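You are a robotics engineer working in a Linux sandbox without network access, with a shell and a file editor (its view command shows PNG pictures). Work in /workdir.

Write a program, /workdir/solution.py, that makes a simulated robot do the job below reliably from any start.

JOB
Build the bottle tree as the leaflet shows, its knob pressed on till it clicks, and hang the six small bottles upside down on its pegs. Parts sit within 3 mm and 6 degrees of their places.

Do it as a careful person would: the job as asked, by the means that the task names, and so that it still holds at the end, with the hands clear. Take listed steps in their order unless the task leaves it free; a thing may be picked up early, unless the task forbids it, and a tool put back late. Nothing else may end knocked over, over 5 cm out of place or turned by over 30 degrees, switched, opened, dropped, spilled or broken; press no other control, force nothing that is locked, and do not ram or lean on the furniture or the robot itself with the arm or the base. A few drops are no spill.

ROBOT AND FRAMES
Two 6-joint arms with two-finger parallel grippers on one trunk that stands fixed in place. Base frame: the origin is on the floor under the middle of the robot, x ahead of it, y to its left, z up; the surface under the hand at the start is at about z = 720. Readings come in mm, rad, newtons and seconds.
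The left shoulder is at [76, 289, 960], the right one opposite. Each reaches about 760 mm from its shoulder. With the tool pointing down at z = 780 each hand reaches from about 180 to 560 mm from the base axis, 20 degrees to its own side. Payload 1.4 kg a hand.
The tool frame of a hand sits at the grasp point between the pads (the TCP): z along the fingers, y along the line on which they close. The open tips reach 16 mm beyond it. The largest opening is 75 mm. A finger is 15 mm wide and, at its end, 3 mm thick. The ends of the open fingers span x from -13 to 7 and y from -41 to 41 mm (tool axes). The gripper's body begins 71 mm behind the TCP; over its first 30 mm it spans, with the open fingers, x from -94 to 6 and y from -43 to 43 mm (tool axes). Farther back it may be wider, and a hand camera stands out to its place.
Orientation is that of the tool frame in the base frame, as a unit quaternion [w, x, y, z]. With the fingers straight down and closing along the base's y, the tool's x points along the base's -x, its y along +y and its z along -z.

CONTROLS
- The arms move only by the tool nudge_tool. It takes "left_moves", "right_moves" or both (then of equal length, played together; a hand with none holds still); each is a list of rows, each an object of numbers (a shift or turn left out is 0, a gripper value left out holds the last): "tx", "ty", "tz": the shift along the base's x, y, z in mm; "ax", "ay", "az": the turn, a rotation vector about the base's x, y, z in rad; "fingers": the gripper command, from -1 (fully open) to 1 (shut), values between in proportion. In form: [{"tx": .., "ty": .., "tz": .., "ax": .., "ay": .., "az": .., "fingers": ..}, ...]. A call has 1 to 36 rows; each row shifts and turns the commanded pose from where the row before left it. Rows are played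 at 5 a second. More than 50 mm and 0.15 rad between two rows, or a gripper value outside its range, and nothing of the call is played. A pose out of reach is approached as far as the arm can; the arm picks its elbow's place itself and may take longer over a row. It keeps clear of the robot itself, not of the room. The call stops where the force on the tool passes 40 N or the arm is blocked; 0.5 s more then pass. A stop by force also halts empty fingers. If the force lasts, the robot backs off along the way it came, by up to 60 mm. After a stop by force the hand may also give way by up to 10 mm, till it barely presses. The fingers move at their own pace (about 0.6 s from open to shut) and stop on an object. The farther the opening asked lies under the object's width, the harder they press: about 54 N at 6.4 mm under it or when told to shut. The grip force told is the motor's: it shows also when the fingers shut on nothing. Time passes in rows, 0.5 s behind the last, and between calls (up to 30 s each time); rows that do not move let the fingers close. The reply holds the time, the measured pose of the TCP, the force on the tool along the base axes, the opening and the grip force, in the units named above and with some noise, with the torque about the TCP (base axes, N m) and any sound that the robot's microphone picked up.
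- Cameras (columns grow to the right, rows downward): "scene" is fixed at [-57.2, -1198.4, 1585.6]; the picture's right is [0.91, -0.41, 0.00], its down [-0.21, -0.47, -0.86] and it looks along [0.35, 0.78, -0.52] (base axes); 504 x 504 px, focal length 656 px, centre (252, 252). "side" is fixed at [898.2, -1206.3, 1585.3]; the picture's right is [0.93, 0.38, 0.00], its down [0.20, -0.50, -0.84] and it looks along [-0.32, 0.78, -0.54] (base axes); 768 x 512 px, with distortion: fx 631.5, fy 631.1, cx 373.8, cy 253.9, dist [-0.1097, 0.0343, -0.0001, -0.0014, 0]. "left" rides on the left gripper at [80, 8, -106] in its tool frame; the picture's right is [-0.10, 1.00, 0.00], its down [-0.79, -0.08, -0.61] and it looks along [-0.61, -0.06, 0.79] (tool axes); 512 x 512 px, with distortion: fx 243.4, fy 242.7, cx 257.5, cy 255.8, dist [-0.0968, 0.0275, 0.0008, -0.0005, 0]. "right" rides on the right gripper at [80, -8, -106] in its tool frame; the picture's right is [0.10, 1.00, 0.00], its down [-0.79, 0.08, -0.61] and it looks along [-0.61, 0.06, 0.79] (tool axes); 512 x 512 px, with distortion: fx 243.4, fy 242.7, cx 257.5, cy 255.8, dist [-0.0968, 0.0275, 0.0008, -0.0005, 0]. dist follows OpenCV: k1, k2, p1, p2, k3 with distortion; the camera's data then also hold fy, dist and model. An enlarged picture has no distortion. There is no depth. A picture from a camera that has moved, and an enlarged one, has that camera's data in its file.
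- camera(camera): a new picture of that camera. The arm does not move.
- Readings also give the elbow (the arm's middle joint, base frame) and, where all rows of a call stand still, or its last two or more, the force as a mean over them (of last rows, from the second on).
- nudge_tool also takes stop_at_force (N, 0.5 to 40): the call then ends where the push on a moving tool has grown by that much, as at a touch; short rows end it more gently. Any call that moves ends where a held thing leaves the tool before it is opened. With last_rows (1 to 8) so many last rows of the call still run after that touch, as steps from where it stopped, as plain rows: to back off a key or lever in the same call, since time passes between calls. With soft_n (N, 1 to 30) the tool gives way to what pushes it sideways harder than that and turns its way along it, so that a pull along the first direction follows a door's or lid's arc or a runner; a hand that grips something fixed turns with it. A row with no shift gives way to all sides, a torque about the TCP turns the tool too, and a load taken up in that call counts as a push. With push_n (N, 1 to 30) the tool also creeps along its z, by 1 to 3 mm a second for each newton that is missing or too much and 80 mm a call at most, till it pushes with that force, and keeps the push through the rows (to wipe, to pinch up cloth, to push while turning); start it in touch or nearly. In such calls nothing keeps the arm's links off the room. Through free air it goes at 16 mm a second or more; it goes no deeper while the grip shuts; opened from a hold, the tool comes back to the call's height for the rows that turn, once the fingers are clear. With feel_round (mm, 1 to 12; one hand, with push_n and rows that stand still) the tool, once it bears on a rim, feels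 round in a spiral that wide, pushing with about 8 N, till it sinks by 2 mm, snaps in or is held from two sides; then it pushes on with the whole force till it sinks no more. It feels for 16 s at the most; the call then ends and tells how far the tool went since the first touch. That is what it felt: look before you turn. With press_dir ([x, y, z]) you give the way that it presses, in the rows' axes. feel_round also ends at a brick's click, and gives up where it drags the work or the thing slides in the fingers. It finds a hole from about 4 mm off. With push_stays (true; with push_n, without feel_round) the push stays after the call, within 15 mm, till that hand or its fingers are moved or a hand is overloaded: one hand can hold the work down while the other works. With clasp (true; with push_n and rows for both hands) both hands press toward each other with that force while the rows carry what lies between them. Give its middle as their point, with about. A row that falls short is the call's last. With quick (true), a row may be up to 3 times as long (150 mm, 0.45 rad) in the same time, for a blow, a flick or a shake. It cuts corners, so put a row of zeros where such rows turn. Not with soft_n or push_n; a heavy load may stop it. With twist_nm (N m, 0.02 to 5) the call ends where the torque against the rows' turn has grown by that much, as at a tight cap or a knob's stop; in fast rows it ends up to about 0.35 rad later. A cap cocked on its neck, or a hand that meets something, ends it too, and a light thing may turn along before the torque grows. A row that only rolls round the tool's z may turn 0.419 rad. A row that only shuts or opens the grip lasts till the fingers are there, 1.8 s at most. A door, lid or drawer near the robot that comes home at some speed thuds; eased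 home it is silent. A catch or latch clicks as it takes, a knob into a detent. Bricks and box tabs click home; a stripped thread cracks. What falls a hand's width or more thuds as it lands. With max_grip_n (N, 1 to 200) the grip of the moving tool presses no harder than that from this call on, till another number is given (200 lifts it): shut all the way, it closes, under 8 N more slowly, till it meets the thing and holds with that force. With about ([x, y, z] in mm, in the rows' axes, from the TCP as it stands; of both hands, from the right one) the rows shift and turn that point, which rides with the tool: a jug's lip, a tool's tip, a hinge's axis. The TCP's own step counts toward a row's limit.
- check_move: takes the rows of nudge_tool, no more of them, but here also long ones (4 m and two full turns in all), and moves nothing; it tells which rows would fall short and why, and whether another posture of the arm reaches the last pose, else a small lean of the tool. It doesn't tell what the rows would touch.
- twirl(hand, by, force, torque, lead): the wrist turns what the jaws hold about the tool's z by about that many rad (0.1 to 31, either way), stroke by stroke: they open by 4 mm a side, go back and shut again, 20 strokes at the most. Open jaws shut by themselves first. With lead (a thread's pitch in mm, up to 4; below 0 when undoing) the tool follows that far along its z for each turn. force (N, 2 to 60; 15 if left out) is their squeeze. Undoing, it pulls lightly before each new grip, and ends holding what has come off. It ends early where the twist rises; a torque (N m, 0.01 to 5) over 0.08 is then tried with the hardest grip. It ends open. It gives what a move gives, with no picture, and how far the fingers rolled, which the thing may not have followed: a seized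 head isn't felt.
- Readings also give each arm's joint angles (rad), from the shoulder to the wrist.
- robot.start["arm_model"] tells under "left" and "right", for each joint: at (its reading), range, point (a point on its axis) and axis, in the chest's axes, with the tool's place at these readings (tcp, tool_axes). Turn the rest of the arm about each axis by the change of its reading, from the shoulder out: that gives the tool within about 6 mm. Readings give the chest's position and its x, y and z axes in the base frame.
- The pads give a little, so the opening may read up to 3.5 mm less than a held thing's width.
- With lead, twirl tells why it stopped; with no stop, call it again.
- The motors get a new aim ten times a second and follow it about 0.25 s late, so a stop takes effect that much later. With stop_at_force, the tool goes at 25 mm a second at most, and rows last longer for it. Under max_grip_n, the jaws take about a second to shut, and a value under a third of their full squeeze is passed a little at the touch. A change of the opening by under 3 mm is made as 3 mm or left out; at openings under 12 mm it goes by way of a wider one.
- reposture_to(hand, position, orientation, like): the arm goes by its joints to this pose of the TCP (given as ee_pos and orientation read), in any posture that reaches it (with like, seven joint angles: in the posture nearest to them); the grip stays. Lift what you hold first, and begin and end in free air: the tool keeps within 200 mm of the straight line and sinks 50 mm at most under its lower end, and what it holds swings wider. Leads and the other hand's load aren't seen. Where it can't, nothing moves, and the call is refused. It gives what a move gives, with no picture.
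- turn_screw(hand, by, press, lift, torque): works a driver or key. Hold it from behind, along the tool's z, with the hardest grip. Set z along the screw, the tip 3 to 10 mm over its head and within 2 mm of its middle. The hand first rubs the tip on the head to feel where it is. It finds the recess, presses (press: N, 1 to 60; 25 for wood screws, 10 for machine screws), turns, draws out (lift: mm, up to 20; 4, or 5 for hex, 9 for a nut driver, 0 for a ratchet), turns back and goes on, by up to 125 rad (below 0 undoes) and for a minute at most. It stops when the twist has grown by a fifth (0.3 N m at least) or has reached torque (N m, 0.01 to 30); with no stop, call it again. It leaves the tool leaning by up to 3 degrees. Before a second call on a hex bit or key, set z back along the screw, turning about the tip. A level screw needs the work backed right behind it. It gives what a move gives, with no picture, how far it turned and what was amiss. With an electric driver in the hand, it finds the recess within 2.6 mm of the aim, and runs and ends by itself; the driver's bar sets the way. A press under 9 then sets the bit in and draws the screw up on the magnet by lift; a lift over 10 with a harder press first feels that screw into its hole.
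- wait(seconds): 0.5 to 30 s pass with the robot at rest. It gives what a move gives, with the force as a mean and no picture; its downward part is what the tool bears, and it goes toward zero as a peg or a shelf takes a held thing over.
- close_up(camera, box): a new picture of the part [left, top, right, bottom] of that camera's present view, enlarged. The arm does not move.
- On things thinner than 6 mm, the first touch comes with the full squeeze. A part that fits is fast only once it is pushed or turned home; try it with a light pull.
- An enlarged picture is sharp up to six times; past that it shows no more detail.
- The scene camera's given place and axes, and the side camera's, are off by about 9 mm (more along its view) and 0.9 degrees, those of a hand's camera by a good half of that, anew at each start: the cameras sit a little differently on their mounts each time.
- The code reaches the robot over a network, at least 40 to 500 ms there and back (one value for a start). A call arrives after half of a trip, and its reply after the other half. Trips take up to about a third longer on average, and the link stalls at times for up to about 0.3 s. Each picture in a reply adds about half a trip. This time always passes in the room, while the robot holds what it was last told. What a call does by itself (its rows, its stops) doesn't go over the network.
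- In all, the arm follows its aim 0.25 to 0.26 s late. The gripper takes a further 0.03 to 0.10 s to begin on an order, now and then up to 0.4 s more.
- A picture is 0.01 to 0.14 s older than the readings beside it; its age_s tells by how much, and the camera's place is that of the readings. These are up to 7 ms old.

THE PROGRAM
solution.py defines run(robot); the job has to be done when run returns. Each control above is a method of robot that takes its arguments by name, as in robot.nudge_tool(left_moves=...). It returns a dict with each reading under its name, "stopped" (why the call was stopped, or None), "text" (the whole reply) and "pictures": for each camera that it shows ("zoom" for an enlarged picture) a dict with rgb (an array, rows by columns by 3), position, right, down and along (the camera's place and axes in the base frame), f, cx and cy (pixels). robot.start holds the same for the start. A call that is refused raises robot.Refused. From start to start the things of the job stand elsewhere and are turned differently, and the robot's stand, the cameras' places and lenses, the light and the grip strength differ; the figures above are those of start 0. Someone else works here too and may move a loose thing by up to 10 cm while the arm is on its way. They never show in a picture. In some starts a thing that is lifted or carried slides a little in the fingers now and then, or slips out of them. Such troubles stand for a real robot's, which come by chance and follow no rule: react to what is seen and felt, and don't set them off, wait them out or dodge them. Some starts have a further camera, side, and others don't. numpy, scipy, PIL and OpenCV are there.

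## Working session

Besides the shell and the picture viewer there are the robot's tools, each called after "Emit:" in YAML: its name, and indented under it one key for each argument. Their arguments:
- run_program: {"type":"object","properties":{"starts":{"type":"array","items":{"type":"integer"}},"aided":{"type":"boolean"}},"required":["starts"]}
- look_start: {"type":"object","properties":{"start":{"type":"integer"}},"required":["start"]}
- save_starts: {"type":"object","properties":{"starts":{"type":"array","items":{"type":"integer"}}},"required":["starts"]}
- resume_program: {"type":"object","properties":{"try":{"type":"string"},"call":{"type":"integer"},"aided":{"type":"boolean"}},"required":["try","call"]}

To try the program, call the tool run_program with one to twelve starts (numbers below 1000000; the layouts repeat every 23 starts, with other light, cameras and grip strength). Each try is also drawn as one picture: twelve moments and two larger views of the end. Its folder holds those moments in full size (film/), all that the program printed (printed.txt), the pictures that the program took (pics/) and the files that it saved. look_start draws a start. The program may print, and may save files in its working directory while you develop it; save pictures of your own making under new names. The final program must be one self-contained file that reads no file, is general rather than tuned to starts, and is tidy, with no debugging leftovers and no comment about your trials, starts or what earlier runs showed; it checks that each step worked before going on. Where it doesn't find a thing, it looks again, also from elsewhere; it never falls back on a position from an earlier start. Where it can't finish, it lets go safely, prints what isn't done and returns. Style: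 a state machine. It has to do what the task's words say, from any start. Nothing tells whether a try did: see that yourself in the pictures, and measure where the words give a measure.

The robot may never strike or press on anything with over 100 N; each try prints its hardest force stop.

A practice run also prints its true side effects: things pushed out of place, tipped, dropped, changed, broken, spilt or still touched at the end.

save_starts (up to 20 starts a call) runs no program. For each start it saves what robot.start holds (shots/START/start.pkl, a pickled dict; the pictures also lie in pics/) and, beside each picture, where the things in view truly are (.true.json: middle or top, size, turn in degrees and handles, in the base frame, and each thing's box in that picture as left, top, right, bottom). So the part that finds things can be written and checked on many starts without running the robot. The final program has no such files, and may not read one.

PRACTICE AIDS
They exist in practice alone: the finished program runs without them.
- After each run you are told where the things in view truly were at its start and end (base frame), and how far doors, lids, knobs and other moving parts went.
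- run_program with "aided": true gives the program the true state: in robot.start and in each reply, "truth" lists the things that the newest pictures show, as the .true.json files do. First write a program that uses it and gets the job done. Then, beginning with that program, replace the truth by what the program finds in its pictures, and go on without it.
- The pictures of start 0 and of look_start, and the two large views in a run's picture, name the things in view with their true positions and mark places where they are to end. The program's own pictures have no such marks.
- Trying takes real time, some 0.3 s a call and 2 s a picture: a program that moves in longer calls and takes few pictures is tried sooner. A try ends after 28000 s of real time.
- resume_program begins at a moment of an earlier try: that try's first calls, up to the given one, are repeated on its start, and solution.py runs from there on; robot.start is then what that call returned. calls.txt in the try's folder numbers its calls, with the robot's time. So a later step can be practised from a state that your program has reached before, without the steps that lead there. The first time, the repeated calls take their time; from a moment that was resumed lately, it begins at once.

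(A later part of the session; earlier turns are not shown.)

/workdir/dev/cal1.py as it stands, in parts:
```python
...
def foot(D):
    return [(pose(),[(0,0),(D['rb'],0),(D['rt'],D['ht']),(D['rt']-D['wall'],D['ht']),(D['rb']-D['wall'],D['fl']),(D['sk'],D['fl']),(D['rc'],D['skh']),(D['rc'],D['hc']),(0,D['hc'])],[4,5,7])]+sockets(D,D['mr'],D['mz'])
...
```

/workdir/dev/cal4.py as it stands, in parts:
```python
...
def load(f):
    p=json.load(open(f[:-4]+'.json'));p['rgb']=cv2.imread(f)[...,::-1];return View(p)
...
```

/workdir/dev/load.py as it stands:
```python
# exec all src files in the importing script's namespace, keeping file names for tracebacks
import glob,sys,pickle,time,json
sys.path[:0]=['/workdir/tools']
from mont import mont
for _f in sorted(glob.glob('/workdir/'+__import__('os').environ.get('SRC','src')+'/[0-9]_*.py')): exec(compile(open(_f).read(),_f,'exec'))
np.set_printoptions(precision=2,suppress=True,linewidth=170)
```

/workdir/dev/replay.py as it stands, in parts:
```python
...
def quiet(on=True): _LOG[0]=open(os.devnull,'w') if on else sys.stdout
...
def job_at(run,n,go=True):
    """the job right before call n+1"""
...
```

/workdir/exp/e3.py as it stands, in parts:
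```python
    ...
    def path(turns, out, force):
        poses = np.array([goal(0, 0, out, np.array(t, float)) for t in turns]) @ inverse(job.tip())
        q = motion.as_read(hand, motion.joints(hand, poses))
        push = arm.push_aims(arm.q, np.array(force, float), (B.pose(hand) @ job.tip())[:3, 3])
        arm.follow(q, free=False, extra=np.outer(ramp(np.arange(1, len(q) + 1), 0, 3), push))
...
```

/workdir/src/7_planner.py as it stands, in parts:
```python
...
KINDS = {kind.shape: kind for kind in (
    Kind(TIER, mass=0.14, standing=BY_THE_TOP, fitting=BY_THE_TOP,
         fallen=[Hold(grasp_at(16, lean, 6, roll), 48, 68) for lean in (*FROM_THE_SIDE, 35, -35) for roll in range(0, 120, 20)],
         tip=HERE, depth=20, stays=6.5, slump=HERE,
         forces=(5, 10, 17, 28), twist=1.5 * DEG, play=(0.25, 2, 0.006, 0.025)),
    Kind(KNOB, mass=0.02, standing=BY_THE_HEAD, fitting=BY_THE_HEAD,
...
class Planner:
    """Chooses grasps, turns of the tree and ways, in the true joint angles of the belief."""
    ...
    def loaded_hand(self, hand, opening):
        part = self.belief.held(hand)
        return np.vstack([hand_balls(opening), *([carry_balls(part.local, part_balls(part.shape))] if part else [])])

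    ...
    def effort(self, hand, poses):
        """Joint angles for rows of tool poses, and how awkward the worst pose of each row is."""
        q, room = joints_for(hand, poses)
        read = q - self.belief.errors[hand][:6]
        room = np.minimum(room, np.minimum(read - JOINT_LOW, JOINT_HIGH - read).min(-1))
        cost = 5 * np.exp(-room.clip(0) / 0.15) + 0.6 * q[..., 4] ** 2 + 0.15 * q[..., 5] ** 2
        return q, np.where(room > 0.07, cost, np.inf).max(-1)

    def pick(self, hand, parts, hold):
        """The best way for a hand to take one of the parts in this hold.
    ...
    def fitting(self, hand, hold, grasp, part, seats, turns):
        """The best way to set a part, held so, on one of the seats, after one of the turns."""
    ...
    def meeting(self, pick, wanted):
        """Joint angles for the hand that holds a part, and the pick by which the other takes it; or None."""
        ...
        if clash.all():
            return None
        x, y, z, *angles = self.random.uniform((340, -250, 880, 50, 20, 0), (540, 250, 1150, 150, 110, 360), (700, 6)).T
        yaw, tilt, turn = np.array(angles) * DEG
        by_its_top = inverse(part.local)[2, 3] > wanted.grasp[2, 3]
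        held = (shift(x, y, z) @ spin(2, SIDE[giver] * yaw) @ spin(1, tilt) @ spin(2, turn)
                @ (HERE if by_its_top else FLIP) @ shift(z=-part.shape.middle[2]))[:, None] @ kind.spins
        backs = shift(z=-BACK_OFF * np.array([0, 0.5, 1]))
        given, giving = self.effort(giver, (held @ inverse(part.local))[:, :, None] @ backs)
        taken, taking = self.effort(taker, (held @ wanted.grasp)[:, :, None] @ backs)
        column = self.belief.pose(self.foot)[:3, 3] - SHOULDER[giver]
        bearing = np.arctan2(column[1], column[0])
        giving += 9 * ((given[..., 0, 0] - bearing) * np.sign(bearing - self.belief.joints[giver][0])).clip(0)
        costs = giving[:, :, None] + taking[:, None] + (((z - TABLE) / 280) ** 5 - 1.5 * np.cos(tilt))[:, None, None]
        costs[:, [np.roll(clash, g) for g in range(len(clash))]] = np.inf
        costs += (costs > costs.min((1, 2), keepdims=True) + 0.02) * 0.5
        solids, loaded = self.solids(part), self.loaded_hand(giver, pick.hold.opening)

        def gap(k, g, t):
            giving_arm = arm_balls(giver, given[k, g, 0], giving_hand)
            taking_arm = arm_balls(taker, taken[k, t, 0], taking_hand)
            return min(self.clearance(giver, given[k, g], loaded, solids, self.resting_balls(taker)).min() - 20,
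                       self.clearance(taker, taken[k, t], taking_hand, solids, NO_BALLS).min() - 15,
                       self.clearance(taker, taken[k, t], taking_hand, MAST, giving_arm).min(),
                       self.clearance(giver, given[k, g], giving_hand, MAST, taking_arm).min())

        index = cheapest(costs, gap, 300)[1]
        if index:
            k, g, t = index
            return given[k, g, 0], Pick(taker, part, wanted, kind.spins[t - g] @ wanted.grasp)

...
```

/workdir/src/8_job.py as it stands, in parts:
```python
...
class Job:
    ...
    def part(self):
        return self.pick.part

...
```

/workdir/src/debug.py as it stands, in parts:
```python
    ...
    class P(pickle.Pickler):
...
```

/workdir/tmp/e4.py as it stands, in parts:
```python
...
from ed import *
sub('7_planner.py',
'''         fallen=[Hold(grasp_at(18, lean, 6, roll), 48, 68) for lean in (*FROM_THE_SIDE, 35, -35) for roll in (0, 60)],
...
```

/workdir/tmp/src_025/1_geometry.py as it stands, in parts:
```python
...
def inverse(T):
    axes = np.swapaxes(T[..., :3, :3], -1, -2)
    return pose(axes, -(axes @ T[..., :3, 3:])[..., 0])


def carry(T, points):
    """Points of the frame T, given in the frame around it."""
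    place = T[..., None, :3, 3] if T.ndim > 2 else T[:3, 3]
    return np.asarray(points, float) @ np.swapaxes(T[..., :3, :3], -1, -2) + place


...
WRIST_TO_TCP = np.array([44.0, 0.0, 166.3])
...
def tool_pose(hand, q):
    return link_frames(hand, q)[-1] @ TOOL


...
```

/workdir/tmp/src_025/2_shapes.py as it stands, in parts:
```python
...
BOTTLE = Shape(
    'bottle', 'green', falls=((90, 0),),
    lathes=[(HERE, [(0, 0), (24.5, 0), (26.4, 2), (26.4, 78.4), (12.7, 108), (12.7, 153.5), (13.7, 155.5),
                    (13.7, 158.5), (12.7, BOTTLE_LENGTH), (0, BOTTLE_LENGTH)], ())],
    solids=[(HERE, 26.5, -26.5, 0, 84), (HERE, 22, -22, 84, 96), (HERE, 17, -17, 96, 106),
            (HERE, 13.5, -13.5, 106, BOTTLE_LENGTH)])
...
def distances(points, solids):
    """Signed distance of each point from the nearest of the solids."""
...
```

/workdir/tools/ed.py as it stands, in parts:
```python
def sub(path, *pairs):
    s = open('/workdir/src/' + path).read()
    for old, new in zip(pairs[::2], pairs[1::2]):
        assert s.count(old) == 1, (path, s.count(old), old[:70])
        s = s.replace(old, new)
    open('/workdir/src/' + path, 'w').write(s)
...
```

```bash
cd /workdir/dev && export OMP_NUM_THREADS=1 OPENBLAS_NUM_THREADS=1 && cat > t_meet2.py <<'E'
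from replay import *
quiet()
k=KINDS[BOTTLE]
oldc=Planner.clearance;rec=[]
def c(*a):
    r=oldc(*a);rec.append(r.min());return r
Planner.clearance=staticmethod(c)
oc=load.cheapest
def ch(costs,f,tries=600):
    order=np.argsort(costs,axis=None)[:tries];print('   finite places',np.isfinite(costs).any((1,2)).sum(),'distinct tried',len(set(np.unravel_index(order,costs.shape)[0])),'cost range',costs.flat[order[[0,-1]]],end=' ');return oc(costs,f,tries)
load.cheapest=ch
for run,n in (('025_start220',718),('025_start243',785),('025_start216',575),('025_start220',476)):
    J,_=job_at(run,n,go=False);P=J.planner
    for h in k.fitting[:2]:
        rec.clear();m=P.meeting(J.pick,h);G=np.array(rec).reshape(-1,4)-[20,15,0,0]
        print(run,n,len(G),(G<3).mean(0),m and carry(tool_pose(J.pick.hand,m[0])@J.part.local,BOTTLE.middle).round(),J.foot.local[:2,3].round())
E
python t_meet2.py
```

```text
   finite places 100 distinct tried 44 cost range [2.6 4.9] 025_start220 718 300 [0.5 0.9 0.  0. ] [ 430.  127. 1044.] [ 485. -124.]
   finite places 164 distinct tried 53 cost range [1.7 3.7] 025_start220 718 300 [0.9 0.8 0.  0. ] [ 384. -234. 1029.] [ 485. -124.]
   finite places 103 distinct tried 43 cost range [2.4 4.9] 025_start243 785 276 [0.7 0.9 0.  0. ] [458. 200. 988.] [ 489. -124.]
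   finite places 160 distinct tried 54 cost range [1.6 3.9] 025_start243 785 300 [0.8 0.9 0.  0. ] None [ 489. -124.]
   finite places 156 distinct tried 61 cost range [2.2 4.1] 025_start216 575 300 [0.5 0.9 0.  0. ] [ 455. -239.  914.] [406. 142.]
   finite places 203 distinct tried 57 cost range [1.5 3.6] 025_start216 575 283 [0.7 0.9 0.  0. ] [ 387. -237.  991.] [406. 142.]
   finite places 161 distinct tried 41 cost range [2.1 4.4] 025_start220 476 248 [0.8 0.7 0.  0. ] [ 515.   88. 1016.] [ 497. -152.]
   finite places 224 distinct tried 54 cost range [1.9 4.5] 025_start220 476 259 [0.8 0.7 0.  0. ] [ 520.   90. 1019.] [ 497. -152.]
```

```bash
cd /workdir && export OMP_NUM_THREADS=1 OPENBLAS_NUM_THREADS=1 && sed -n '/^def distances/,/^def /p' src/2_shapes.py && grep -n "PALM_BALLS" -A6 src/2_shapes.py | head -40 && python - <<'E'
import sys; sys.path.insert(0,'tools')
from ed import *
sub('7_planner.py', """        given, giving = self.effort(giver, (held @ inverse(part.local))[:, :, None] @ backs)
        taken, taking = self.effort(taker, (held @ wanted.grasp)[:, :, None] @ backs)
""", """        solids, loaded = self.solids(part), self.loaded_hand(giver, pick.hold.opening)

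        def in_the_open(hand, tools):
            q, costs = self.effort(hand, tools[:, :, None] @ backs)
            wrists = carry(tools[np.isfinite(costs)], -WRIST_TO_TCP + backs[:, :3, 3])
            costs[np.isfinite(costs)] += np.where(distances(wrists, solids).min(-1) > 55, 0, np.inf)
            return q, costs

        given, giving = in_the_open(giver, held @ inverse(part.local))
        taken, taking = in_the_open(taker, held @ wanted.grasp)
""", """        costs += (costs > costs.min((1, 2), keepdims=True) + 0.02) * 0.5
        solids, loaded = self.solids(part), self.loaded_hand(giver, pick.hold.opening)
""", """        costs += costs > costs.min((1, 2), keepdims=True) + 0.02
""")
E
cd dev; python t_meet2.py
```

```text
def distances(points, solids):
    """Signed distance of each point from the nearest of the solids."""
    centres, axes = solids[:, :3], solids[:, 3:6]
    along = points @ axes.T - (centres * axes).sum(1)
    square = (points ** 2).sum(-1)[..., None] - 2 * points @ centres.T + (centres ** 2).sum(1)
    across = np.abs(np.sqrt(np.abs(square - along ** 2)) - solids[:, 7]) - solids[:, 6]
    along = np.abs(along) - solids[:, 8]
    return (np.maximum(along, across).clip(max=0) + np.hypot(along.clip(0), across.clip(0))).min(-1)

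225:PALM_BALLS = np.array([(x, y, -78, 15) for x in (-6, -31, -57, -82) for y in (-31, 0, 31)]
226-                      + [(-44, 0, z, 31) for z in (-108, -135, -162, -182)] + [(-80, 0, -100, 14)]
227-                      + [(x, 0, -120, 9) for x in (-5, 15, 35, 55)] + [(72, 0, -119, 13), (88, 0, -117, 23)])
228-LINK_BALLS = {1: np.array([(0, 0, 130, 38), (0, 0, 200, 38), (0, 0, 264, 45)]),
229-              2: np.array([(0, 0, 50, 45), (50, 0, 60, 35), (100, 0, 60, 33), (150, 0, 60, 33),
230-                           (195, 0, 60, 35), (245, 0, 60, 43)]),
231-              3: np.array([(35, 0, 55, 28), (74, 0, 50, 33), (74, 0, 72, 33)])}
--
243:                     + [PALM_BALLS])
244-
245-
246-def arm_balls(hand, q, tool_balls):
247-    frames = link_frames(hand, q)
248-    return np.concatenate([carry_balls(frames[link], balls) for link, balls in LINK_BALLS.items()]
249-                          + [carry_balls(frames[5] @ TOOL, tool_balls)], -2)
   finite places 82 distinct tried 40 cost range [2.7 6.1] 025_start220 718 300 [0.7 0.9 0.  0. ] [ 430.  127. 1044.] [ 485. -124.]
   finite places 127 distinct tried 50 cost range [1.7 4.7] 025_start220 718 204 [0.9 0.8 0.  0. ] [ 451. -140. 1050.] [ 485. -124.]
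   finite places 81 distinct tried 52 cost range [2.5 6.3] 025_start243 785 98 [0.7 0.8 0.  0. ] [458. 200. 988.] [ 489. -124.]
   finite places 134 distinct tried 65 cost range [1.7 4.9] 025_start243 785 281 [0.9 0.8 0.  0. ] [ 492. -202. 1072.] [ 489. -124.]
   finite places 117 distinct tried 61 cost range [2.3 5.2] 025_start216 575 173 [0.8 0.8 0.  0. ] [ 455. -239.  914.] [406. 142.]
   finite places 155 distinct tried 55 cost range [1.5 4.6] 025_start216 575 183 [0.8 0.9 0.  0. ] [ 387. -237.  991.] [406. 142.]
   finite places 149 distinct tried 54 cost range [2.1 5.3] 025_start220 476 81 [0.8 0.8 0.  0. ] [ 515.   88. 1016.] [ 497. -152.]
   finite places 208 distinct tried 66 cost range [2.2 5.2] 025_start220 476 129 [0.8 0.8 0.  0. ] [ 520.   90. 1019.] [ 497. -152.]
```

```bash
cd /workdir && wc -l src/*.py && ls runs | tail -20
```

```text
   176 src/1_geometry.py
   264 src/2_shapes.py
   165 src/3_belief.py
   295 src/4_vision.py
   335 src/5_eyes.py
   239 src/6_arms.py
   561 src/7_planner.py
   580 src/8_job.py
   273 src/debug.py
  2888 total
023_start181
023_start182
023_start183
023_start185
024_start184
024_start186
024_start187
024_start189
024_start192
024_start194
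024_start197
024_start198
025_start211
025_start213
025_start214
025_start216
025_start218
025_start219
025_start220
025_start243
```

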